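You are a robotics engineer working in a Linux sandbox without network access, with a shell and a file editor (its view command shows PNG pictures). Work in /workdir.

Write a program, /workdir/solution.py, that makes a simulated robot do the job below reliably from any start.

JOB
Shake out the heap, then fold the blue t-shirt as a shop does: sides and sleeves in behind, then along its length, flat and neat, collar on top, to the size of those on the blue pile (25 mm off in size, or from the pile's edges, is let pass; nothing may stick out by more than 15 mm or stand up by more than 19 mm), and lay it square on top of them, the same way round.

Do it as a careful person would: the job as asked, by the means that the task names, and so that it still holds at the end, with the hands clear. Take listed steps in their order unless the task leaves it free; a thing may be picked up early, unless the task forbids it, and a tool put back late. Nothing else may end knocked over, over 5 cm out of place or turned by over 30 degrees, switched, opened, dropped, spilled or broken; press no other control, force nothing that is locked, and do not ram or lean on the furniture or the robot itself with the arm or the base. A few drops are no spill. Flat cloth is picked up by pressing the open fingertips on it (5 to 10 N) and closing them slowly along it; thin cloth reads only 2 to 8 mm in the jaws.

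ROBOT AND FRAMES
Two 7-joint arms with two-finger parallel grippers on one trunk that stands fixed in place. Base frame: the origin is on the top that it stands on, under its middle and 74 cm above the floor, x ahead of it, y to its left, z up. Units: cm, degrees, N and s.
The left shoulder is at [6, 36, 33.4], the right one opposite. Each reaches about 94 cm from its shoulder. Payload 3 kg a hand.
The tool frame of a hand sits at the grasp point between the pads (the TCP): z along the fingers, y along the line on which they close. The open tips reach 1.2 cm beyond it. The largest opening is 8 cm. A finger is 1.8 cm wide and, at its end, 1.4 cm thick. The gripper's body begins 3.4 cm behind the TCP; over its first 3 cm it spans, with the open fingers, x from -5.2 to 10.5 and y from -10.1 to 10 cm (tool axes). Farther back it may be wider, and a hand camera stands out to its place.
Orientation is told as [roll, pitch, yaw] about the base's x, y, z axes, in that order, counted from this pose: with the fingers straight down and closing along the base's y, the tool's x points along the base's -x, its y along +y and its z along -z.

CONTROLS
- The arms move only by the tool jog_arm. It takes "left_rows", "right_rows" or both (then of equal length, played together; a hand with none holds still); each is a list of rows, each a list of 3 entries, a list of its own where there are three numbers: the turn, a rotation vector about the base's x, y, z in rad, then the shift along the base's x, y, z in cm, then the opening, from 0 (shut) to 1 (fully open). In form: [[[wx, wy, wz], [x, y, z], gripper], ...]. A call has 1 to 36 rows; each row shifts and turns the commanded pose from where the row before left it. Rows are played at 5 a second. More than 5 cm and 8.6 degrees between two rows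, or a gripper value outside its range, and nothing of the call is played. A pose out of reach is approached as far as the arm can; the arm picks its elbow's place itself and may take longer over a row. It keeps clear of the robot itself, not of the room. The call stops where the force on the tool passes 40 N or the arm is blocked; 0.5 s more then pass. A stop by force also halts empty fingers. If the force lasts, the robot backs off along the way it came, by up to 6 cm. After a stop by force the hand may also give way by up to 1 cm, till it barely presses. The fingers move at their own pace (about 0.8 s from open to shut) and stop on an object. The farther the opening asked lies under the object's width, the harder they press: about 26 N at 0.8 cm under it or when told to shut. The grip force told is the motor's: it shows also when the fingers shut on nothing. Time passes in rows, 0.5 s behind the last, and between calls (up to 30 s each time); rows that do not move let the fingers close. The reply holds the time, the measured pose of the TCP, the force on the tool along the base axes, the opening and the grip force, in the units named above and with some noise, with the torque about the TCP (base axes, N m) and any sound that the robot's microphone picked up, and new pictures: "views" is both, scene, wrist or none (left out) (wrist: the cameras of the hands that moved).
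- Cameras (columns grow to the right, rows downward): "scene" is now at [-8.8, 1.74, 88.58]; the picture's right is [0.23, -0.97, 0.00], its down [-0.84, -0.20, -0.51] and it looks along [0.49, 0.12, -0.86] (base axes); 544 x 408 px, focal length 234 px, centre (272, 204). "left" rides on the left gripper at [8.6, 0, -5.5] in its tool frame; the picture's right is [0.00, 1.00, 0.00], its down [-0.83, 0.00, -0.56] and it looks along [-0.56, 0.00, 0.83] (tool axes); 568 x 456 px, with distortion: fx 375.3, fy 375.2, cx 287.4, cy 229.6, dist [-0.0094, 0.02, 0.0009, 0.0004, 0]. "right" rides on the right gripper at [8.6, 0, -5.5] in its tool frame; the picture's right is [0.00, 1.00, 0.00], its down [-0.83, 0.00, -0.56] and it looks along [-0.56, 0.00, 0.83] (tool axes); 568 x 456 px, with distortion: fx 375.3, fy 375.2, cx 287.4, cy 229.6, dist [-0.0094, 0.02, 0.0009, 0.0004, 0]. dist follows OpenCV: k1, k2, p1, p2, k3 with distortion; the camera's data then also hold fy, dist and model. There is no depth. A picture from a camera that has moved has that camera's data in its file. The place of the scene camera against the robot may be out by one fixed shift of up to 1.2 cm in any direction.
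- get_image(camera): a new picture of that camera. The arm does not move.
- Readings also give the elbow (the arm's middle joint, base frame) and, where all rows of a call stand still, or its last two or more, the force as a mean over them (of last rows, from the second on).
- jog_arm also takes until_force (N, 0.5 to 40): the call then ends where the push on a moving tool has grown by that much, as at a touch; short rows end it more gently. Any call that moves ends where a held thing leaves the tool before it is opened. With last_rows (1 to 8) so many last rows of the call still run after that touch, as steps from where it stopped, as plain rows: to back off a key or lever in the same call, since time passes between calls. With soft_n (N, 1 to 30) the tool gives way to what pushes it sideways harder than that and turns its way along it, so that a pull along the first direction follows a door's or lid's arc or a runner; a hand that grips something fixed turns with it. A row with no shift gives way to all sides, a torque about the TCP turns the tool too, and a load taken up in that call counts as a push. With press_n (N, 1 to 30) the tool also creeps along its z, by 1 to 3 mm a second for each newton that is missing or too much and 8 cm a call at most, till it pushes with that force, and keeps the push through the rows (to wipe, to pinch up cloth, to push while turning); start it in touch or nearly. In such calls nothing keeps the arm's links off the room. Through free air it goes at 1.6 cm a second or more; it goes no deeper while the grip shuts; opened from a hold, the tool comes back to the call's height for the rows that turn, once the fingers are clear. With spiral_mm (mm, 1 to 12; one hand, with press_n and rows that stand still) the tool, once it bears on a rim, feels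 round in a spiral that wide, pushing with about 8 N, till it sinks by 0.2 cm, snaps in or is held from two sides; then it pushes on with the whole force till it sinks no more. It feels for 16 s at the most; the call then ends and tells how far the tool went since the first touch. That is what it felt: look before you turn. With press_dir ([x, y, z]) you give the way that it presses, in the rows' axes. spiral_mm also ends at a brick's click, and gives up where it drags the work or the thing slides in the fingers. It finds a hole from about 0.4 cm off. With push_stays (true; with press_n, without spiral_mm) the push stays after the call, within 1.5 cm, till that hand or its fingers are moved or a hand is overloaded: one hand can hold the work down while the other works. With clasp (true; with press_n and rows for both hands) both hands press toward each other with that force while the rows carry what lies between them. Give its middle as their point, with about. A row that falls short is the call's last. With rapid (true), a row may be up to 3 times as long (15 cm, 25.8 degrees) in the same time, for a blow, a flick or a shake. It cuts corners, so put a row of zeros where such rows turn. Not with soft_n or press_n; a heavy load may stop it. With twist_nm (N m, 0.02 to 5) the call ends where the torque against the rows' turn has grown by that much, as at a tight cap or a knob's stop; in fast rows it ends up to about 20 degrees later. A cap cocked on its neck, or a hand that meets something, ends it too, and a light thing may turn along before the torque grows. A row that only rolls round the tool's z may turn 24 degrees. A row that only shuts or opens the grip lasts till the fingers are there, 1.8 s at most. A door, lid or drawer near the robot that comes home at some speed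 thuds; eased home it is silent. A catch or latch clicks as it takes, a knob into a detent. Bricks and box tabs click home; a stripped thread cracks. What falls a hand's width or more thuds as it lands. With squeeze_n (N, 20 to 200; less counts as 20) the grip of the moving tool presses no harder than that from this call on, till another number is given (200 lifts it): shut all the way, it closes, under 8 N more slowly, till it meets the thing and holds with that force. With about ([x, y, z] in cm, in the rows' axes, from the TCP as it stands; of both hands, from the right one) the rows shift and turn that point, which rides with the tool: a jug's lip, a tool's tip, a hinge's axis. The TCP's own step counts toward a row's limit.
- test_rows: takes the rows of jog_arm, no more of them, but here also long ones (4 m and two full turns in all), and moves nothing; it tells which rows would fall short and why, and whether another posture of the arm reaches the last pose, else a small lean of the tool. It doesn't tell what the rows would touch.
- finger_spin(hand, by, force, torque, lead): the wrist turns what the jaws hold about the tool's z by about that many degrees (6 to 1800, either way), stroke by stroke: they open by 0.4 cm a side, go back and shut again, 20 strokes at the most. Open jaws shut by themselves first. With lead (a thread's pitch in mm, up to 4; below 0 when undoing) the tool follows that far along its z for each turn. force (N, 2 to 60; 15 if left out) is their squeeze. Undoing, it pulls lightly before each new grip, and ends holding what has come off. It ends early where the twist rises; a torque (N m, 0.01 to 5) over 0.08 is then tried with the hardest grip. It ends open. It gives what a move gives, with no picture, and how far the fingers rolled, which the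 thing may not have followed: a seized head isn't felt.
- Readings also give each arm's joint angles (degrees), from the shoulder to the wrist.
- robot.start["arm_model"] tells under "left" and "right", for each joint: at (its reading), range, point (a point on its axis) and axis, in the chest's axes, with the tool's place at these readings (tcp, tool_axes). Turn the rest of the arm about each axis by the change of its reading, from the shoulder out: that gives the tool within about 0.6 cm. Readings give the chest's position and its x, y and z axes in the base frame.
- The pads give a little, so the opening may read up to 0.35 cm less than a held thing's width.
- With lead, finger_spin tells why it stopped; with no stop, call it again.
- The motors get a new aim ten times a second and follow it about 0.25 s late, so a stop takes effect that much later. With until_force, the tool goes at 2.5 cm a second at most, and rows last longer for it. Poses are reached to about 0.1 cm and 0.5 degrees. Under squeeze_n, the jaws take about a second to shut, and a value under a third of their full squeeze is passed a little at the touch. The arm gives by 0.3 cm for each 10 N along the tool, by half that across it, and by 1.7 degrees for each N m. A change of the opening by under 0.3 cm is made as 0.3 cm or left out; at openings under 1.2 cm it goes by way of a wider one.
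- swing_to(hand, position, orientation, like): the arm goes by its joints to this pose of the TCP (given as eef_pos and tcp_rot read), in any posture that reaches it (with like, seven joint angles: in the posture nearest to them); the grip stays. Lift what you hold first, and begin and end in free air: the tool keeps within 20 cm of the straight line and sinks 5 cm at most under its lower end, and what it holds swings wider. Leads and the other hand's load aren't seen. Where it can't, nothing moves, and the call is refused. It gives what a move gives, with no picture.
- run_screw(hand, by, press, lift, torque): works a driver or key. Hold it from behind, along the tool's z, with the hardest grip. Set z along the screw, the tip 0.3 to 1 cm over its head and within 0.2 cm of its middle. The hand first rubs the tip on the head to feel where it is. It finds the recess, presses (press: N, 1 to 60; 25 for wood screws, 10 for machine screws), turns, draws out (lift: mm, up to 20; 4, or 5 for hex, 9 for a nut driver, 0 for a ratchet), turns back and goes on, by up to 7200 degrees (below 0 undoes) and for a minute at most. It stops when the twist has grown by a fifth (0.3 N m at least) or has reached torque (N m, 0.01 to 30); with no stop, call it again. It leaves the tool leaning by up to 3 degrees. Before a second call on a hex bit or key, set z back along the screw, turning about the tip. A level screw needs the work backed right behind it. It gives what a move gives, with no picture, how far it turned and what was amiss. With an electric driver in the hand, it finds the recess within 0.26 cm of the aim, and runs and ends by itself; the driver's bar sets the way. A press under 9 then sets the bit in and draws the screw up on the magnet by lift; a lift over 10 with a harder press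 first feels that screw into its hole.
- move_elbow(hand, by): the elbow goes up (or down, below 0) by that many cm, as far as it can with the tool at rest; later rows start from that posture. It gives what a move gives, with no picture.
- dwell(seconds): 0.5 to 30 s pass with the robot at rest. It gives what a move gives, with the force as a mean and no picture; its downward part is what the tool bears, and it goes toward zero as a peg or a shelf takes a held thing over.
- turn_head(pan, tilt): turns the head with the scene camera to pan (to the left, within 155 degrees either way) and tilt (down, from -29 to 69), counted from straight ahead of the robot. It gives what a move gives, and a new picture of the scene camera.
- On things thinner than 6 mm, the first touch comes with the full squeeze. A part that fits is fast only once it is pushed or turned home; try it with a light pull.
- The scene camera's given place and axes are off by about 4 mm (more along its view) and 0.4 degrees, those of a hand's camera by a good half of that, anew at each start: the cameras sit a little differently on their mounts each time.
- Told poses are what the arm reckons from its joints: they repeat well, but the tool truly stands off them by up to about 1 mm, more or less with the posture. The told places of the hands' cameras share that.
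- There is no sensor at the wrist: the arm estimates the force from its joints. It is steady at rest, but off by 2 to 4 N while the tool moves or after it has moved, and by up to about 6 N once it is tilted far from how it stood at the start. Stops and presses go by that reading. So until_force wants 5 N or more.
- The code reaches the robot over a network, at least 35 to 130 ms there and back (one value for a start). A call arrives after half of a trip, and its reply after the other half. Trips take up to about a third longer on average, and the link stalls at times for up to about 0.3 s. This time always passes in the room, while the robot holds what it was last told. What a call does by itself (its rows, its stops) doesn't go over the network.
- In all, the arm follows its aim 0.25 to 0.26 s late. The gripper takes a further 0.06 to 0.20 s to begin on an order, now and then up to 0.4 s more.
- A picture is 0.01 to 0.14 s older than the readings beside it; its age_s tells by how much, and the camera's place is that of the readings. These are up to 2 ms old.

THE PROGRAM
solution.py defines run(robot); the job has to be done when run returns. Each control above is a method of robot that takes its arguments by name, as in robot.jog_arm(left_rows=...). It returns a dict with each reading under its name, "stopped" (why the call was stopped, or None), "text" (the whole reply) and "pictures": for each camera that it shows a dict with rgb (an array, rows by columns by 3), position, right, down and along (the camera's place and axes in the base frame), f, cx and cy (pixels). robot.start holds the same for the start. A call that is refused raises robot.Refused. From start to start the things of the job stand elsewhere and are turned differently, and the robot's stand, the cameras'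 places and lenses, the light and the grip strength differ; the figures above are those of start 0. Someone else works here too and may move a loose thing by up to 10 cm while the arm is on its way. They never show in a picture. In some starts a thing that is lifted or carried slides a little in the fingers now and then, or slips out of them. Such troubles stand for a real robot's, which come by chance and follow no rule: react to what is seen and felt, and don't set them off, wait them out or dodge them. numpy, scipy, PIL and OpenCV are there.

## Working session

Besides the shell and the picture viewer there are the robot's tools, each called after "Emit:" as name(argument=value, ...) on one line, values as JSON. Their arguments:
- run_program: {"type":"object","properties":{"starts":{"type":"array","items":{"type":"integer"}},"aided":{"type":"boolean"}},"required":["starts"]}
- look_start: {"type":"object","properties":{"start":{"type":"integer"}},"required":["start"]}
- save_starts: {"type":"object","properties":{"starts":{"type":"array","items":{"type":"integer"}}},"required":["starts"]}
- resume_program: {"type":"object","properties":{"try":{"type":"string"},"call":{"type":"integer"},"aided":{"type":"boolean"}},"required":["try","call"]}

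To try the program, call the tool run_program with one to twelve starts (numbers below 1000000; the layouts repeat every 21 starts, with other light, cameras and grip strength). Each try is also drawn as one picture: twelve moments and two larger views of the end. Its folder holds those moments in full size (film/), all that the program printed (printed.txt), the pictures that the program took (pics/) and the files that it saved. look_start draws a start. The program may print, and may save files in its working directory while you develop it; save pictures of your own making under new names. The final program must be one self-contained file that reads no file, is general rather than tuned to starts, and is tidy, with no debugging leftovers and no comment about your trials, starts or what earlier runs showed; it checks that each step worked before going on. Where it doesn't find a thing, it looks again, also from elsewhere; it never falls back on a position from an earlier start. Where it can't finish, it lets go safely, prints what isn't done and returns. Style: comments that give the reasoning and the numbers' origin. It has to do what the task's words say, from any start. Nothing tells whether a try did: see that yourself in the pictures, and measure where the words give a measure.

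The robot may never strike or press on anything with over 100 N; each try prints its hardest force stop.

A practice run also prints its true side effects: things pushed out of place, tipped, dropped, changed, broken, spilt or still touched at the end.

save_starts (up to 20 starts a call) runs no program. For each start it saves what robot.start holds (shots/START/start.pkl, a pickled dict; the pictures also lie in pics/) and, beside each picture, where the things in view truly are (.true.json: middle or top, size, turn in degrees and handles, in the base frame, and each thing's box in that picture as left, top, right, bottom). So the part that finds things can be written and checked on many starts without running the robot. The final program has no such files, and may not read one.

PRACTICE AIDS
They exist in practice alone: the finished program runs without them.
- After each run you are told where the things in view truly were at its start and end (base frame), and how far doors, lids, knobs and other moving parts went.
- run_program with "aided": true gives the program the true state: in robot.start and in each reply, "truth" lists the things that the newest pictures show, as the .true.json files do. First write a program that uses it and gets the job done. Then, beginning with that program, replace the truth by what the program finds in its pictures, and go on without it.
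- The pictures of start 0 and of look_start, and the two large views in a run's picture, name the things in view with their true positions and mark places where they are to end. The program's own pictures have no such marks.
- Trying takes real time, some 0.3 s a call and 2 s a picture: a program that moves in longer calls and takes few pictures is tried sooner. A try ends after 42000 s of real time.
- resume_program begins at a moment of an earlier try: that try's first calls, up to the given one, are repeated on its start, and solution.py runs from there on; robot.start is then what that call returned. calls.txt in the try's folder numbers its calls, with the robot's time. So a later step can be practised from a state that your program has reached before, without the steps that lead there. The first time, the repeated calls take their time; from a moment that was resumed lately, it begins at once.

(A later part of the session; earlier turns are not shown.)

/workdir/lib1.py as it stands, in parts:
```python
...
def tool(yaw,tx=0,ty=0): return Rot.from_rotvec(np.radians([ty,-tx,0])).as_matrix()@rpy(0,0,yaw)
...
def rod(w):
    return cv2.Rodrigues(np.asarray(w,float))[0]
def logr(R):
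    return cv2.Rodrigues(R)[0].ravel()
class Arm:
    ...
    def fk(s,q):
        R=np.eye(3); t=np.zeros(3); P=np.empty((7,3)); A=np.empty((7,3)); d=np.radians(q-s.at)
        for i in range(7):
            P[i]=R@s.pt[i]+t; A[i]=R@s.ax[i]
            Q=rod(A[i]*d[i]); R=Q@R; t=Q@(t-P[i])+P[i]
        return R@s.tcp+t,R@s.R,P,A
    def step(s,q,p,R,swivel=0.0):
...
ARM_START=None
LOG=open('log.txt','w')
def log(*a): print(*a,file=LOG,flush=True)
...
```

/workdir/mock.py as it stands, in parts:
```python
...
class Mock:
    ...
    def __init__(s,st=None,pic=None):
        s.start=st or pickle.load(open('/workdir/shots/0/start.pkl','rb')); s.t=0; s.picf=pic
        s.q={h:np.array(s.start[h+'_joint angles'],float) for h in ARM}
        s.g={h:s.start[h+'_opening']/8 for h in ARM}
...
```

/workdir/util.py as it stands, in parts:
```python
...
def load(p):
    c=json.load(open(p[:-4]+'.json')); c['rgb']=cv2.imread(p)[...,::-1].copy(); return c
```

```bash
cd /workdir && cut -c1-260 runs/006_start11/log.txt | grep -v "{'name" | grep -E "^[0-9]|   q|posture|pile"; echo; cut -c1-230 runs/006_start3/log.txt | grep -E "^[0-9]|   q|posture|^[CEGp]" | head -70
```

```text
1 jog_arm t=2.9 real=3 L [45.01, 55.08, 45.04] [0, 34, 0] 8.0 F [0.0, 0.5, -0.3] E [13, 39, 65] R [45.02, -25.04, 40.02] [0, 0, 90] 8.0 F [-0.3, 0.0, -0.6] E [-1, -39, 65] 
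   q left [-7, -2, -13, 102, -12, 112, -21] pred err [0, 0, 0, 0, 0, 0, 0]
   q right [20, -28, -3, 136, -2, 71, -73] pred err [0, 0, 0, 0, 0, 0, 0]
pile 32.536766052246094 62.477935791015625 27.685745239257812 35.386775970458984 -12.52880859375
2 jog_arm t=7.0 real=3 L [37.5, 79.34, 1.73] [0, -20, -102] 8.0 F [-0.4, 0.3, 0.8] E [26, 53, 53] R [45.02, -25.02, 40.0] [0, 0, 90] 8.0 F [-0.4, 0.1, -1.0] E [-1, -39, 65] 
   q left [-35, 40, -21, 112, 27, 52, -177] pred err [-1, 0, 1, 0, -1, 0, 1]
3 jog_arm t=10.0 real=4 L [36.18, 73.41, 1.93] [0, -20, -102] 8.0 F [-1.1, 1.0, -0.8] E [25, 51, 56] R [45.03, -25.0, 40.0] [0, 0, 90] 8.0 F [-0.4, 0.1, -1.1] E [-1, -39, 65] 
   q left [-32, 33, -20, 124, 28, 46, -176] pred err [0, 0, 1, 0, 0, 0, 0]
4 jog_arm t=13.3 real=6 L [39.36, 55.78, 2.18] [0, -20, -91] 7.92 F [8.7, 11.5, 7.5] E [23, 44, 60] R [45.02, -25.01, 40.0] [0, 0, 90] 8.0 F [-0.6, -0.2, -1.1] E [-1, -39, 65] 
   q left [-20, 22, -11, 146, 42, 32, -162] pred err [0, 0, -1, -1, -2, 1, 1]
5 jog_arm t=17.3 real=4 L [46.71, 40.56, 44.85] [2, 34, 2] 8.0 F [-1.1, -0.5, 0.2] E [12, 36, 66] R [45.02, -25.01, 40.0] [0, 0, 90] 8.0 F [0.9, 1.5, -0.1] E [-1, -39, 65] 
   q left [-18, -5, 12, 105, -3, 113, -4] pred err [-2, -1, 3, 1, 0, -1, 2]
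6 jog_arm t=20.9 real=11 L [39.0, 22.88, 4.91] [0, 20, -90] 8.0 F [0.3, 0.7, 0.3] E [21, 33, 62] R [45.04, -25.02, 40.0] [0, 0, 90] 8.0 F [-0.4, 1.2, -0.9] E [-1, -39, 65] stopped in row 14 (left hand): the force on the tool passed its limit at 52 N (the readi
   q left [1, 14, 21, 153, -49, 32, -22] pred err [2, -7, 0, 3, 9, 1, -8]
7 jog_arm t=24.1 real=21 L [33.86, 38.55, 4.06] [1, 20, -98] 8.0 F [0.7, -0.6, -0.2] E [18, 38, 64] R [45.04, -24.97, 39.99] [0, 0, 90] 8.0 F [-0.6, 1.3, -0.7] E [-1, -39, 65] stopped in row 13 (left hand): the force on the tool passed its limit at 45 N (the r
   q left [-11, 8, 2, 165, -91, 19, -18] pred err [11, -6, 9, 4, 33, 3, -10]
   posture left room -25.8 -> -23.7 by 32
8 move_elbow t=25.0 real=1 L [33.9, 38.49, 4.09] [1, 20, -98] 8.0 F [0.2, -1.0, 0.0] E [18, 38, 64] R [45.04, -24.97, 39.99] [0, 0, 90] 8.0 F [-0.7, 1.2, -0.7] E [-1, -39, 65] 
9 jog_arm t=26.1 real=2 L [31.76, 42.17, 4.09] [1, 20, -101] 8.0 F [0.6, -1.4, -0.7] E [18, 40, 64] R [45.02, -24.98, 40.0] [0, 0, 90] 8.0 F [0.0, 0.2, 0.2] E [-1, -39, 65] stopped in row 3 (left hand): the force on the tool passed its limit at 62 N (the readi
   q left [-15, 7, -3, 166, -104, 17, -16] pred err [-20, 9, 21, 65, -92, -95, 5]

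1 turn_head t=1.3 real=1 L [61.87, 24.09, 31.91] [0, 0, 0] 7.99 F [-0.1, -0.1, 0.1] E [17, 34, 64] R [52.66, -23.92, 30.22] [0, 0, 0] 7.99 F [0.0, 0.2, 0.1] E [9, -35, 66] 
   posture left room -5.0 -> 2.9 by 48
2 swing_to t=3.1 real=1 L [61.87, 24.08, 31.92] [0, 0, 0] 7.99 F [-0.1, 1.2, -2.0] E [16, 33, 64] R [52.66, -23.9, 30.21] [0, 0, 0] 7.99 F [-0.2, 0.8, 0.9] E [9, -35, 66] 
   posture right room -9.1 -> -4.5 by -32
3 swing_to t=4.5 real=1 L [61.87, 24.08, 31.92] [0, 0, 0] 7.99 F [0.0, 1.4, -2.2] E [16, 33, 64] R [52.65, -23.92, 30.26] [0, 0, 0] 7.99 F [-0.2, -0.1, 0.7] E [8, -33, 66] 
4 jog_arm t=7.5 real=2 L [26.01, 27.02, 49.86] [0, -10, -90] 0.0 F [0.2, 0.3, -2.5] E [-9, 58, 52] R [26.05, -25.02, 55.87] [0, -10, 90] 0.0 F [0.3, 0.8, 1.3] E [-15, -42, 57] 
   q left [51, -68, -16, 143, -8, 97, -48] pred err [-2, 0, 1, 0, 1, 0, -1]
   q right [17, -57, 1, 132, 11, 103, -70] pred err [1, 0, -1, 0, -1, 0, 1]
C0 1 left {'left': 0.1, 'right': 0.1}  
   posture left room -34.6 -> -16.0 by -48
5 swing_to t=8.7 real=1 L [26.04, 27.02, 49.9] [0, -10, -90] 0.0 F [0.4, -0.4, -2.5] E [-4, 62, 51] R [26.04, -25.03, 55.87] [0, -10, 90] 0.0 F [0.3, 0.8, 0.6] E [-15, -42, 57] 
   posture right room -16.4 -> -11.2 by -48
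6 swing_to t=10.4 real=1 L [26.03, 27.02, 49.9] [0, -10, -90] 0.0 F [0.6, -0.6, -2.6] E [-4, 62, 51] R [26.03, -25.03, 55.86] [0, -10, 90] 0.0 F [-0.5, 1.7, 1.7] E [-16, -28, 56] 
7 jog_arm t=12.7 real=2 L [26.04, 27.08, 43.7] [0, -8, -90] 0.0 F [-0.2, -0.2, -0.7] E [-5, 63, 49] R [27.42, -25.0, 49.77] [1, -8, 90] 0.0 F [-0.4, 1.7, 1.2] E [-17, -28, 55] stopped in row 3 (right hand): the arm was blocked (fo
   q left [60, -75, -23, 153, -18, 94, -40] pred err [-6, 12, 40, -21, 45, 7, -16]
   q right [-14, -63, 17, 140, 23, 103, -92] pred err [-5, 13, -25, -34, -18, 22, 3]
C1 {'left': 23.7, 'right': 23.8} stopped in row 3 (right hand): the arm was blocked (forearm on something outside); the commanded pose is now the measured one time: 12.7
   posture right room -6.7 -> 0.4 by -48
8 swing_to t=14.3 real=1 L [26.04, 27.07, 43.7] [0, -8, -90] 0.0 F [0.2, -0.8, -0.2] E [-5, 63, 49] R [27.39, -24.95, 49.76] [1, -8, 90] 0.0 F [-0.6, 0.1, 0.6] E [-12, -15, 50] 
9 jog_arm t=16.5 real=1 L [26.0, 17.01, 56.02] [0, -10, -90] 0.0 F [-0.2, -0.6, -3.8] E [0, 56, 58] R [25.99, -35.06, 50.02] [0, -10, 90] 0.0 F [0.2, 0.3, -0.1] E [-11, -16, 53] 
   q left [68, -55, -15, 130, -7, 95, -32] pred err [0, 0, 0, 0, 0, 0, 0]
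   q right [-44, -67, 15, 140, 23, 111, -121] pred err [6, 2, -2, 0, -2, -2, 4]
C0 1 right {'left': 0.0, 'right': 0.1}  
   posture right room -40.1 -> -16.0 by -48
10 swing_to t=18.1 real=1 L [26.01, 17.02, 56.02] [0, -10, -90] 0.0 F [-0.2, -0.7, -4.0] E [0, 56, 58] R [25.96, -35.03, 50.06] [0, -10, 90] 0.0 F [1.1, 0.5, -0.5] E [-1, -8, 49] 
11 jog_arm t=21.2 real=2 L [25.98, 16.98, 30.27] [0, -1, -90] 0.0 F [-0.7, -0.2, -3.7] E [-1, 57, 58] R [26.04, -35.08, 28.14] [0, -3, 90] 0.0 F [-1.0, 0.1, 2.3] E [-12, -10, 39] 
   q left [64, -55, -21, 166, -18, 67, -31] pred err [1, -5, 1, -4, 2, 7, 0]
   q right [-45, -91, 41, 174, 43, 97, -130] pred err [-4, 8, -26, 0, -24, -4, 2]
C1 {'left': 4.3, 'right': 8.1}  time: 21.2
12 jog_arm t=23.2 real=1 L [49.0, 26.01, 51.97] [0, 0, -90] 0.0 F [-1.8, 0.7, -0.8] E [7, 47, 64] R [48.98, -34.06, 51.98] [0, 0, 90] 0.0 F [0.0, -0.2, 1.2] E [6, -18, 61] 
   q left [67, -30, -41, 112, -18, 91, -60] pred err [0, 0, 0, 0, 0, 0, 0]
   q right [-69, -42, 48, 112, 30, 97, -116] pred err [8, 6, -2, 1, -6, -4, 5]
E0 {'left': 0.0, 'right': 0.1}  
   posture left room -2.0 -> -1.0 by -16
13 swing_to t=24.4 real=1 L [49.0, 26.02, 51.98] [0, 0, -90] 0.0 F [-1.1, -0.7, -1.4] E [10, 51, 62] R [48.98, -34.03, 52.01] [0, 0, 90] 0.0 F [0.1, -0.9, 0.9] E [6, -18, 61] 
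   posture right room -7.5 -> -3.0 by -16
14 swing_to t=25.4 real=1 L [48.98, 26.0, 51.99] [0, 0, -90] 0.0 F [-1.4, -0.6, -1.2] E [10, 51, 62] R [48.99, -34.04, 52.01] [0, 0, 90] 0.0 F [-0.5, -0.5, 0.4] E [6, -17, 60] 
15 jog_arm t=28.1 real=2 L [24.98, 25.98, 27.99] [0, 0, -90] 0.0 F [0.1, -1.9, -1.7] E [-2, 65, 45] R [25.69, -33.96, 28.7] [0, 0, 90] 0.0 F [0.7, 1.1, 2.0] E [-16, -12, 39] 
   q left [65, -81, -37, 174, -36, 85, -29] pred err [7, -5, -6, 0, -6, 5, 6]
   q right [-38, -91, 39, 174, 40, 95, -124] pred err [4, 6, -3, 0, -4, -5, 4]
E1 {'left': 0.0, 'right': 1.0}  time: 28.1
   posture right room -1.2 -> -1.2 by 0
16 jog_arm t=30.9 real=2 L [54.09, 26.01, 15.99] [-25, 10, -92] 0.0 F [-1.5, -0.3, -2.6] E [28, 49, 54] R [53.97, -33.98, 16.08] [25, 10, 92] 0.0 F [-0.7, 0.3, 1.2] E [21, -14, 52] 
   q left [132, -44, -111, 115, -40, 83, -48] pred err [-3, -5, 4, -1, -4, 3, 3]
   q right [-107, -50, 105, 118, 36, 79, -114] pred err [0, 1, 0, 0, -1, 0, 1]
E2 {'left': 0.1, 'right': 0.1}  
17 jog_arm t=34.1 real=2 L [51.97, 27.0, 50.04] [0, -10, -90] 0.0 F [-0.5, -1.0, -1.2] E [12, 55, 59] R [52.03, -25.11, 55.96] [0, -10, 90] 0.0 F [1.5, 0.4, 2.0] E [8, -20, 62] 
   q left [88, -44, -56, 112, -28, 90, -52] pred err [1, -1, 0, 0, -1, 1, 1]
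   q right [-73, -37, 55, 99, 40, 105, -105] pred err [-1, -1, 0, 0, 1, 1, -1]
C0 -1 left {'left': 0.1, 'right': 0.1}  
18 jog_arm t=36.9 real=2 L [52.03, 27.05, 19.99] [0, 0, -90] 0.0 F [-0.4, 0.5, -1.4] E [17, 53, 59] R [52.02, -24.81, 26.02] [0, 0, 90] 0.0 F [0.8, 0.7, -0.1] E [7, -12, 55] 
   q left [100, -37, -88, 139, -48, 54, -45] pred err [0, -1, 0, 0, -1, 1, 1]
   q right [-73, -50, 78, 134, 52, 70, -114] pred err [0, 0, 0, 0, 0, 0, 0]
C1 {'left': 0.1, 'right': 0.2}  
   posture left room -8.1 -> -2.3 by -48
19 swing_to t=38.5 real=1 L [52.03, 27.07, 20.03] [0, 0, -90] 0.0 F [-0.7, -0.4, -2.3] E [20, 62, 48] R [52.02, -24.81, 26.03] [0, 0, 90] 0.0 F [0.9, 0.5, 0.0] E [7, -12, 55] 
   posture right room -23.9 -> -23.9 by 0
20 jog_arm t=42.9 real=3 L [31.68, 26.96, 10.59] [0, 12, -90] 0.0 F [-2.3, -0.4, -0.8] E [11, 46, 64] R [28.35, -25.01, 11.82] [-1, 12, 89] 0.0 F [-0.4, -0.4, 1.9] E [-15, -18, 50] stopped in row 7 (right hand): the arm was blocke
   q left [73, -22, -62, 172, -58, 37, -24] pred err [-19, 39, 29, -2, 31, -39, -21]
   q right [-24, -58, 86, 174, 68, 56, -99] pred err [-17, 3, -12, 0, -11, -4, -11]
C2 {'left': 6.2, 'right': 7.6} stopped in row 7 (right hand): the arm was blocked (upper arm on something outside); the commanded pose is now the measured one time: 42.9
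   posture right room -3.8 -> -2.2 by 16
21 swing_to t=44.6 real=1 L [31.67, 26.96, 10.59] [0, 12, -90] 0.0 F [-2.2, -0.5, -0.6] E [11, 46, 64] R [28.35, -24.99, 11.82] [-1, 12, 89] 0.0 F [-1.3, 0.7, 1.1] E [-15, -18, 51] 
22 jog_arm t=48.2 real=2 L [52.06, 17.03, 55.98] [0, -10, -90] 0.0 F [-1.9, 0.7, -1.2] E [14, 46, 64] R [51.97, -34.97, 49.94] [0, -10, 90] 0.0 F [-0.2, 1.5, 1.2] E [7, -24, 64] 
   q left [94, -27, -57, 99, -15, 91, -52] pred err [-1, 1, 0, 0, 0, 0, -1]
   q right [-64, -29, 46, 112, 30, 93, -111] pred err [-8, -4, 5, 0, 4, 2, -3]
C0 -1 right {'left': 0.1, 'right': 0.1}  
23 jog_arm t=51.1 real=2 L [51.91, 17.0, 25.97] [0, 0, -90] 0.0 F [0.5, -1.1, -1.2] E [15, 42, 64] R [52.01, -34.93, 19.99] [0, 0, 90] 0.0 F [-1.1, 1.2, 1.5] E [12, -26, 64] 
   q left [102, -17, -78, 134, -21, 52, -52] pred err [0, -1, 0, 0, -1, 0, 1]
   q right [-80, -18, 82, 143, 27, 43, -108] pred err [0, 0, 0, 0, 0, 0, -1]
```

View /workdir/runs/006_start11/film.png

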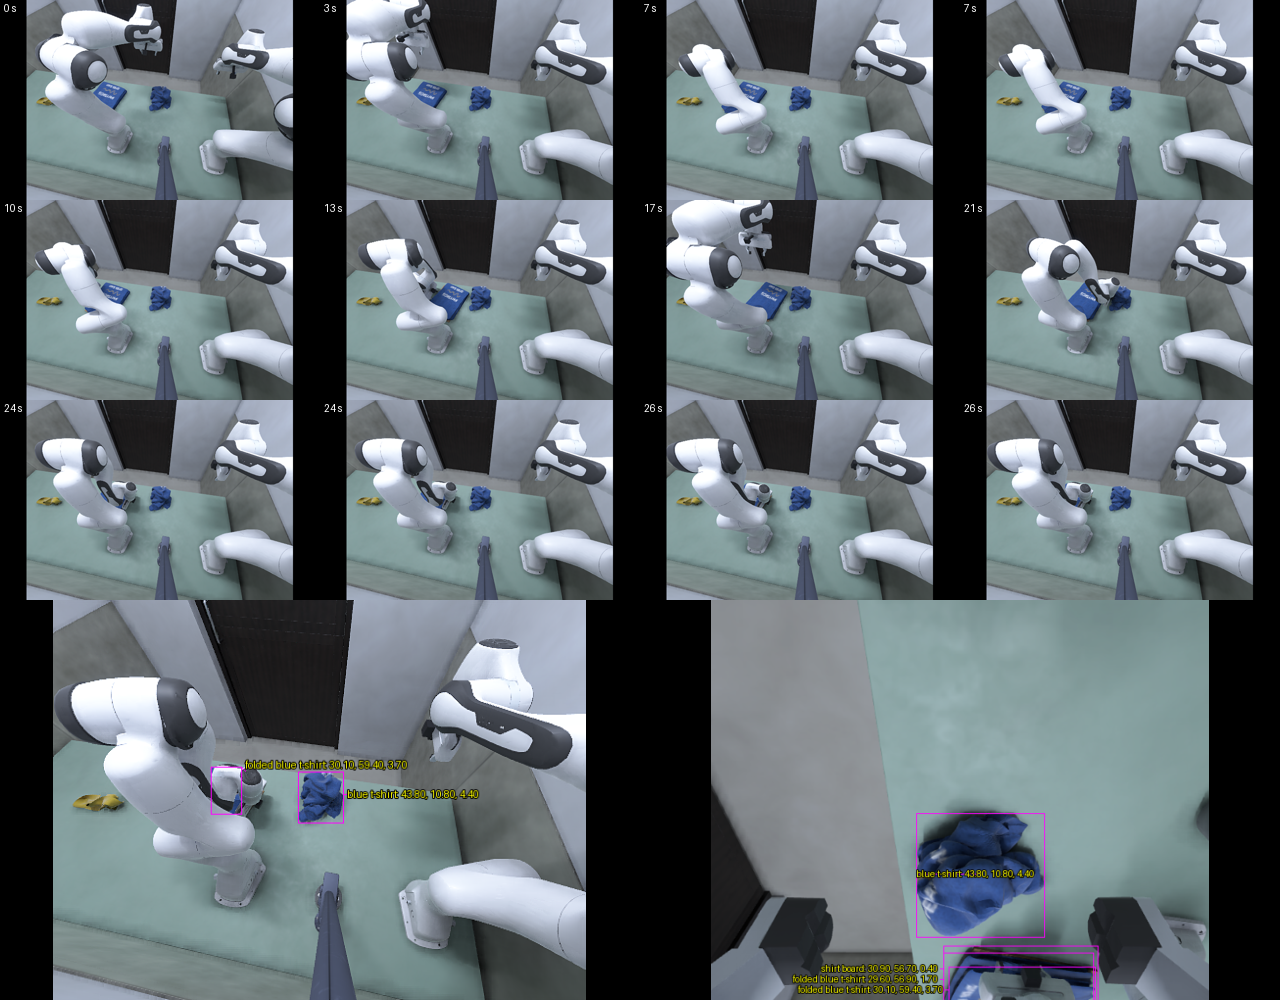

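```bash
cd /workdir && cat > /tmp/m.py <<'E'
import sys; sys.path.insert(0,'/workdir')
import numpy as np,pickle
exec(open('/workdir/lib1.py').read().replace("open('log.txt','w')","sys.stdout"))
S=pickle.load(open('/workdir/shots/0/start.pkl','rb'))
a=Arm(S,'right')
def go(q,p,R):
    x,Q,_,_=a.fk(q); w=logr(R@Q.T); n=12
    for k in range(1,n+1):
        q,_,_=a.step(q,x+(p-x)*k/n,rod(w*k/n)@Q); q,P,e=a.step(q,x+(p-x)*k/n,rod(w*k/n)@Q)
    for _ in range(5): q,P,e=a.step(q,p,R)
    return q,P,e
q0,_,_=go(a.at,np.array([50,-30,30.]),tool(90))
print(np.round(a.fk(q0)[2]))
for y in (-34,-22,-12):
  for lean in (0,-20,-40,-60):
    print('y',y,'lean',lean)
    for z in (60,50,40,30,20,10,2):
        s='%3d '%z
        for x in (18,22,26,30,34,38):
            q,P,e=go(q0,np.array([x,y,z*1.]),tool(90,lean,0))
            s+='| E%4.0f q4%4.0f q6%4.0f %s'%(P[3,0],q[3],q[5],'X' if e>0.3 else ' ')
        print(s)
E
python3 /tmp/m.py
```

```text
[[  6. -36.  33.]
 [  6. -36.  33.]
 [ -2. -38.  64.]
 [  6. -37.  66.]
 [ 41. -31.  51.]
 [ 41. -31.  51.]
 [ 50. -30.  40.]]
y -34 lean 0
 60 | E -19 q4 125 q6 121  | E -17 q4 124 q6 117  | E -14 q4 122 q6 113  | E -12 q4 120 q6 109  | E  -9 q4 117 q6 106  | E  -6 q4 113 q6 104  
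 50 | E -22 q4 145 q6 112  | E -20 q4 144 q6 107  | E -18 q4 142 q6 102  | E -15 q4 139 q6  97  | E -12 q4 136 q6  94  | E  -9 q4 132 q6  90  
 40 | E -25 q4 163 q6 106  | E -23 q4 162 q6  98  | E -20 q4 159 q6  91  | E -17 q4 156 q6  85  | E -14 q4 152 q6  80  | E -10 q4 148 q6  76  
 30 | E -26 q4 174 q6 102 X| E -25 q4 174 q6  90 X| E -21 q4 174 q6  79 X| E -17 q4 171 q6  71  | E -13 q4 166 q6  64  | E  -8 q4 160 q6  60  
 20 | E -26 q4 174 q6  99 X| E -26 q4 174 q6  90 X| E -23 q4 174 q6  69 X| E -14 q4 174 q6  51 X| E  -7 q4 174 q6  43 X| E  -1 q4 168 q6  40  
 10 | E -26 q4 174 q6  97 X| E -26 q4 174 q6  87 X| E -19 q4 174 q6  49 X| E   1 q4 174 q6  19 X| E   8 q4 174 q6  14 X| E  11 q4 170 q6  15  
  2 | E -27 q4 174 q6  93 X| E -12 q4 174 q6  26 X| E  19 q4 174 q6 -15 X| E  21 q4 174 q6 -12 X| E  22 q4 172 q6  -7  | E  23 q4 166 q6  -2  
y -34 lean -20
 60 | E -14 q4 119 q6 134  | E -11 q4 116 q6 131  | E  -8 q4 113 q6 128  | E  -5 q4 110 q6 126  | E  -2 q4 105 q6 124  | E   1 q4 100 q6 123  
 50 | E -18 q4 139 q6 124  | E -15 q4 136 q6 119  | E -12 q4 133 q6 116  | E  -9 q4 129 q6 113  | E  -5 q4 125 q6 110  | E  -2 q4 120 q6 109  
 40 | E -20 q4 157 q6 113  | E -17 q4 154 q6 108  | E -14 q4 150 q6 103  | E -10 q4 146 q6  99  | E  -6 q4 141 q6  96  | E  -2 q4 135 q6  94  
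 30 | E -22 q4 173 q6 102  | E -18 q4 169 q6  94  | E -13 q4 164 q6  88  | E  -9 q4 159 q6  83  | E  -4 q4 153 q6  80  | E  -0 q4 147 q6  79  
 20 | E -23 q4 174 q6  91 X| E -15 q4 174 q6  75 X| E  -9 q4 174 q6  67 X| E  -3 q4 168 q6  64  | E   1 q4 161 q6  62  | E   6 q4 155 q6  61  
 10 | E -22 q4 174 q6  78 X| E  -4 q4 174 q6  47 X| E   4 q4 174 q6  40 X| E   8 q4 171 q6  39  | E  12 q4 164 q6  40  | E  15 q4 157 q6  42  
  2 | E   9 q4 174 q6  17 X| E  17 q4 174 q6  14 X| E  19 q4 174 q6  17 X| E  20 q4 168 q6  21  | E  21 q4 161 q6  25  | E  23 q4 155 q6  29  
y -34 lean -40
 60 | E  -9 q4 116 q6 147  | E  -6 q4 112 q6 144  | E  -3 q4 108 q6 143  | E   1 q4 102 q6 141  | E   5 q4  96 q6 141  | E   9 q4  89 q6 141  
 50 | E -12 q4 135 q6 134  | E  -9 q4 131 q6 131  | E  -6 q4 127 q6 129  | E  -2 q4 122 q6 127  | E   2 q4 116 q6 126  | E   6 q4 109 q6 126  
 40 | E -14 q4 152 q6 121  | E -10 q4 147 q6 118  | E  -6 q4 142 q6 115  | E  -2 q4 137 q6 113  | E   2 q4 131 q6 112  | E   6 q4 124 q6 111  
 30 | E -13 q4 166 q6 106  | E  -9 q4 160 q6 102  | E  -4 q4 155 q6  99  | E   0 q4 148 q6  97  | E   4 q4 142 q6  96  | E   8 q4 135 q6  96  
 20 | E  -8 q4 174 q6  85 X| E  -3 q4 169 q6  81  | E   2 q4 162 q6  80  | E   6 q4 156 q6  79  | E  10 q4 148 q6  80  | E  13 q4 141 q6  81  
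 10 | E   6 q4 174 q6  57 X| E  10 q4 171 q6  57  | E  13 q4 164 q6  58  | E  15 q4 157 q6  60  | E  18 q4 150 q6  63  | E  21 q4 143 q6  66  
  2 | E  20 q4 174 q6  34  | E  21 q4 168 q6  39  | E  22 q4 161 q6  43  | E  24 q4 155 q6  47  | E  25 q4 148 q6  51  | E  27 q4 140 q6  55  
y -34 lean -60
 60 | E  -5 q4 116 q6 158  | E  -1 q4 111 q6 156  | E   2 q4 106 q6 155  | E   6 q4  99 q6 155  | E  10 q4  91 q6 156  | E  14 q4  82 q6 157  
 50 | E  -7 q4 134 q6 144  | E  -3 q4 129 q6 142  | E   1 q4 123 q6 141  | E   4 q4 117 q6 140  | E   8 q4 110 q6 141  | E  12 q4 102 q6 141  
 40 | E  -7 q4 149 q6 130  | E  -3 q4 143 q6 128  | E   1 q4 137 q6 126  | E   5 q4 130 q6 126  | E   9 q4 123 q6 126  | E  13 q4 115 q6 127  
 30 | E  -4 q4 160 q6 113  | E   1 q4 153 q6 111  | E   5 q4 146 q6 110  | E   9 q4 139 q6 111  | E  12 q4 132 q6 111  | E  16 q4 124 q6 113  
 20 | E   4 q4 166 q6  92  | E   8 q4 159 q6  92  | E  12 q4 152 q6  93  | E  15 q4 144 q6  95  | E  18 q4 136 q6  97  | E  21 q4 128 q6  99  
 10 | E  17 q4 165 q6  70  | E  19 q4 158 q6  73  | E  21 q4 151 q6  76  | E  23 q4 144 q6  80  | E  25 q4 136 q6  83  | E  27 q4 128 q6  87  
  2 | E  26 q4 160 q6  56  | E  27 q4 154 q6  61  | E  28 q4 147 q6  65  | E  29 q4 140 q6  70  | E  30 q4 133 q6  74  | E  31 q4 125 q6  79  
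y -22 lean 0
 60 | E -16 q4 123 q6 116  | E -14 q4 121 q6 112  | E -12 q4 119 q6 109  | E  -9 q4 117 q6 106  | E  -6 q4 114 q6 104  | E  -3 q4 110 q6 102  
 50 | E -19 q4 142 q6 106  | E -17 q4 141 q6 101  | E -15 q4 139 q6  97  | E -12 q4 136 q6  94  | E  -9 q4 133 q6  91  | E  -6 q4 129 q6  88  
 40 | E -20 q4 160 q6  96  | E -19 q4 158 q6  90  | E -16 q4 156 q6  85  | E -13 q4 153 q6  81  | E -10 q4 149 q6  77  | E  -6 q4 144 q6  74  
 30 | E -20 q4 174 q6  85 X| E -18 q4 174 q6  77  | E -16 q4 170 q6  70  | E -12 q4 166 q6  65  | E  -8 q4 161 q6  61  | E  -4 q4 156 q6  58  
 20 | E -19 q4 174 q6  83 X| E -17 q4 174 q6  63 X| E -12 q4 174 q6  50 X| E  -6 q4 174 q6  43 X| E  -2 q4 170 q6  40  | E   2 q4 164 q6  38  
 10 | E -14 q4 174 q6  81 X| E -10 q4 174 q6  36 X| E   2 q4 174 q6  18 X| E   7 q4 174 q6  14 X| E  10 q4 172 q6  15  | E  13 q4 165 q6  16  
  2 | E  11 q4 174 q6 -11 X| E  17 q4 174 q6 -15 X| E  19 q4 174 q6 -12 X| E  20 q4 173 q6  -8  | E  21 q4 168 q6  -3  | E  22 q4 162 q6   1  
y -22 lean -20
 60 | E -11 q4 117 q6 129  | E  -9 q4 114 q6 126  | E  -6 q4 111 q6 124  | E  -3 q4 107 q6 123  | E   0 q4 102 q6 122  | E   4 q4  97 q6 121  
 50 | E -14 q4 137 q6 117  | E -12 q4 134 q6 114  | E  -9 q4 131 q6 111  | E  -6 q4 127 q6 109  | E  -3 q4 122 q6 108  | E   1 q4 117 q6 107  
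 40 | E -16 q4 154 q6 105  | E -13 q4 151 q6 101  | E -10 q4 147 q6  98  | E  -7 q4 143 q6  95  | E  -3 q4 138 q6  93  | E   0 q4 132 q6  92  
 30 | E -16 q4 169 q6  90  | E -12 q4 165 q6  86  | E  -9 q4 160 q6  82  | E  -5 q4 155 q6  79  | E  -1 q4 149 q6  78  | E   3 q4 143 q6  77  
 20 | E -12 q4 174 q6  71 X| E  -7 q4 174 q6  65 X| E  -3 q4 169 q6  62  | E   1 q4 163 q6  60  | E   4 q4 157 q6  60  | E   8 q4 151 q6  60  
 10 | E  -1 q4 174 q6  41 X| E   4 q4 174 q6  37 X| E   8 q4 172 q6  38  | E  10 q4 166 q6  39  | E  13 q4 159 q6  41  | E  16 q4 153 q6  43  
  2 | E  14 q4 174 q6  17 X| E  16 q4 172 q6  18  | E  18 q4 168 q6  20  | E  20 q4 163 q6  23  | E  21 q4 157 q6  27  | E  23 q4 150 q6  30  
y -22 lean -40
 60 | E  -7 q4 115 q6 140  | E  -4 q4 111 q6 139  | E  -1 q4 106 q6 138  | E   3 q4 100 q6 138  | E   6 q4  94 q6 138  | E  10 q4  86 q6 139  
 50 | E -10 q4 134 q6 128  | E  -6 q4 129 q6 126  | E  -3 q4 125 q6 124  | E   0 q4 119 q6 124  | E   4 q4 113 q6 123  | E   8 q4 107 q6 124  
 40 | E -10 q4 149 q6 114  | E  -7 q4 145 q6 112  | E  -3 q4 140 q6 110  | E   0 q4 134 q6 109  | E   4 q4 128 q6 109  | E   8 q4 121 q6 109  
 30 | E  -9 q4 162 q6  98  | E  -5 q4 157 q6  96  | E  -1 q4 151 q6  95  | E   3 q4 145 q6  94  | E   6 q4 138 q6  94  | E  10 q4 131 q6  95  
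 20 | E  -3 q4 170 q6  78  | E   1 q4 164 q6  77  | E   5 q4 158 q6  77  | E   8 q4 151 q6  77  | E  12 q4 145 q6  79  | E  15 q4 137 q6  80  
 10 | E   9 q4 172 q6  55  | E  11 q4 166 q6  56  | E  14 q4 159 q6  58  | E  16 q4 153 q6  61  | E  19 q4 146 q6  63  | E  21 q4 139 q6  66  
  2 | E  19 q4 167 q6  38  | E  21 q4 162 q6  41  | E  22 q4 156 q6  45  | E  23 q4 150 q6  49  | E  25 q4 143 q6  52  | E  27 q4 136 q6  56  
y -22 lean -60
 60 | E  -3 q4 116 q6 150  | E   0 q4 111 q6 150  | E   4 q4 105 q6 150  | E   8 q4  98 q6 151  | E  12 q4  90 q6 152  | E  16 q4  81 q6 154  
 50 | E  -5 q4 133 q6 138  | E  -1 q4 127 q6 137  | E   3 q4 121 q6 136  | E   6 q4 115 q6 137  | E  10 q4 108 q6 138  | E  14 q4  99 q6 139  
 40 | E  -4 q4 146 q6 124  | E  -0 q4 140 q6 123  | E   3 q4 134 q6 123  | E   7 q4 127 q6 123  | E  11 q4 120 q6 124  | E  14 q4 112 q6 126  
 30 | E  -0 q4 156 q6 108  | E   3 q4 150 q6 107  | E   7 q4 143 q6 108  | E  10 q4 136 q6 109  | E  14 q4 129 q6 110  | E  17 q4 121 q6 112  
 20 | E   7 q4 161 q6  89  | E  10 q4 154 q6  90  | E  13 q4 147 q6  92  | E  16 q4 140 q6  94  | E  19 q4 133 q6  97  | E  21 q4 125 q6  99  
 10 | E  17 q4 160 q6  71  | E  19 q4 154 q6  74  | E  21 q4 147 q6  77  | E  23 q4 140 q6  81  | E  25 q4 132 q6  84  | E  27 q4 124 q6  88  
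  2 | E  25 q4 155 q6  59  | E  26 q4 149 q6  63  | E  27 q4 143 q6  67  | E  28 q4 136 q6  71  | E  30 q4 129 q6  76  | E  31 q4 121 q6  80  
y -12 lean 0
 60 | E -12 q4 117 q6 110  | E -10 q4 116 q6 107  | E  -8 q4 114 q6 105  | E  -5 q4 111 q6 103  | E  -3 q4 107 q6 102  | E   0 q4 103 q6 101  
 50 | E -14 q4 136 q6  98  | E -12 q4 135 q6  95  | E -10 q4 133 q6  92  | E  -8 q4 130 q6  90  | E  -5 q4 126 q6  88  | E  -2 q4 122 q6  86  
 40 | E -15 q4 153 q6  85  | E -13 q4 151 q6  82  | E -11 q4 148 q6  78  | E  -8 q4 145 q6  76  | E  -5 q4 141 q6  73  | E  -2 q4 137 q6  72  
 30 | E -13 q4 167 q6  69  | E -11 q4 164 q6  65  | E  -9 q4 161 q6  62  | E  -6 q4 157 q6  59  | E  -3 q4 153 q6  57  | E   0 q4 148 q6  56  
 20 | E  -8 q4 174 q6  47 X| E  -6 q4 173 q6  43  | E  -3 q4 170 q6  41  | E  -0 q4 165 q6  39  | E   3 q4 160 q6  38  | E   6 q4 155 q6  38  
 10 | E   3 q4 174 q6  16 X| E   5 q4 174 q6  15 X| E   8 q4 172 q6  15  | E  10 q4 167 q6  16  | E  13 q4 162 q6  17  | E  15 q4 156 q6  19  
  2 | E  13 q4 174 q6  -9 X| E  15 q4 171 q6  -6  | E  17 q4 167 q6  -3  | E  19 q4 163 q6  -0  | E  20 q4 158 q6   3  | E  22 q4 153 q6   6  
y -12 lean -20
 60 | E  -7 q4 112 q6 122  | E  -5 q4 109 q6 120  | E  -2 q4 106 q6 119  | E   1 q4 101 q6 119  | E   4 q4  96 q6 119  | E   7 q4  90 q6 119  
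 50 | E -10 q4 131 q6 109  | E  -7 q4 128 q6 107  | E  -5 q4 125 q6 106  | E  -2 q4 121 q6 105  | E   1 q4 116 q6 104  | E   4 q4 110 q6 104  
 40 | E -10 q4 147 q6  95  | E  -8 q4 144 q6  93  | E  -5 q4 140 q6  92  | E  -2 q4 136 q6  91  | E   1 q4 131 q6  90  | E   4 q4 125 q6  90  
 30 | E  -8 q4 160 q6  79  | E  -6 q4 157 q6  77  | E  -3 q4 152 q6  76  | E  -0 q4 147 q6  75  | E   3 q4 142 q6  75  | E   6 q4 136 q6  75  
 20 | E  -3 q4 169 q6  59  | E  -1 q4 165 q6  58  | E   2 q4 160 q6  57  | E   5 q4 155 q6  57  | E   8 q4 149 q6  58  | E  11 q4 143 q6  59  
 10 | E   6 q4 171 q6  34  | E   9 q4 166 q6  36  | E  11 q4 162 q6  37  | E  13 q4 156 q6  39  | E  15 q4 151 q6  41  | E  18 q4 144 q6  44  
  2 | E  15 q4 165 q6  18  | E  17 q4 162 q6  20  | E  19 q4 158 q6  22  | E  20 q4 154 q6  26  | E  22 q4 148 q6  29  | E  23 q4 142 q6  33  
y -12 lean -40
 60 | E  -3 q4 111 q6 132  | E  -0 q4 106 q6 132  | E   3 q4 101 q6 132  | E   6 q4  95 q6 133  | E   9 q4  88 q6 134  | E  13 q4  80 q6 136  
 50 | E  -5 q4 128 q6 119  | E  -2 q4 124 q6 119  | E   1 q4 119 q6 119  | E   4 q4 114 q6 119  | E   7 q4 107 q6 120  | E  11 q4 100 q6 121  
 40 | E  -5 q4 143 q6 106  | E  -2 q4 138 q6 105  | E   1 q4 133 q6 105  | E   4 q4 128 q6 105  | E   7 q4 121 q6 106  | E  10 q4 115 q6 107  
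 30 | E  -3 q4 154 q6  90  | E   0 q4 149 q6  90  | E   3 q4 144 q6  90  | E   6 q4 138 q6  91  | E  10 q4 131 q6  92  | E  13 q4 125 q6  93  
 20 | E   3 q4 161 q6  72  | E   6 q4 155 q6  73  | E   9 q4 150 q6  74  | E  11 q4 144 q6  76  | E  14 q4 137 q6  78  | E  17 q4 130 q6  80  
 10 | E  12 q4 161 q6  54  | E  14 q4 156 q6  56  | E  16 q4 151 q6  58  | E  18 q4 144 q6  61  | E  20 q4 138 q6  64  | E  22 q4 131 q6  67  
  2 | E  19 q4 157 q6  41  | E  21 q4 153 q6  44  | E  22 q4 147 q6  47  | E  24 q4 142 q6  50  | E  25 q4 135 q6  54  | E  27 q4 129 q6  58  
y -12 lean -60
 60 | E   0 q4 113 q6 141  | E   3 q4 107 q6 142  | E   7 q4 101 q6 143  | E  10 q4  94 q6 144  | E  14 q4  85 q6 146  | E  18 q4  75 q6 149  
 50 | E  -1 q4 128 q6 129  | E   2 q4 123 q6 130  | E   6 q4 116 q6 131  | E   9 q4 110 q6 132  | E  12 q4 102 q6 134  | E  16 q4  94 q6 136  
 40 | E   0 q4 140 q6 116  | E   4 q4 134 q6 117  | E   7 q4 128 q6 118  | E  10 q4 121 q6 119  | E  13 q4 114 q6 121  | E  17 q4 106 q6 123  
 30 | E   4 q4 148 q6 102  | E   7 q4 142 q6 103  | E  10 q4 136 q6 104  | E  13 q4 129 q6 106  | E  16 q4 122 q6 108  | E  19 q4 114 q6 111  
 20 | E  10 q4 152 q6  87  | E  13 q4 146 q6  89  | E  15 q4 140 q6  91  | E  18 q4 133 q6  93  | E  20 q4 126 q6  96  | E  23 q4 118 q6  99  
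 10 | E  18 q4 151 q6  72  | E  20 q4 145 q6  75  | E  22 q4 139 q6  78  | E  24 q4 132 q6  81  | E  26 q4 125 q6  85  | E  28 q4 117 q6  89  
  2 | E  25 q4 146 q6  61  | E  26 q4 141 q6  65  | E  27 q4 135 q6  69  | E  28 q4 128 q6  73  | E  30 q4 121 q6  77  | E  31 q4 114 q6  82  
```

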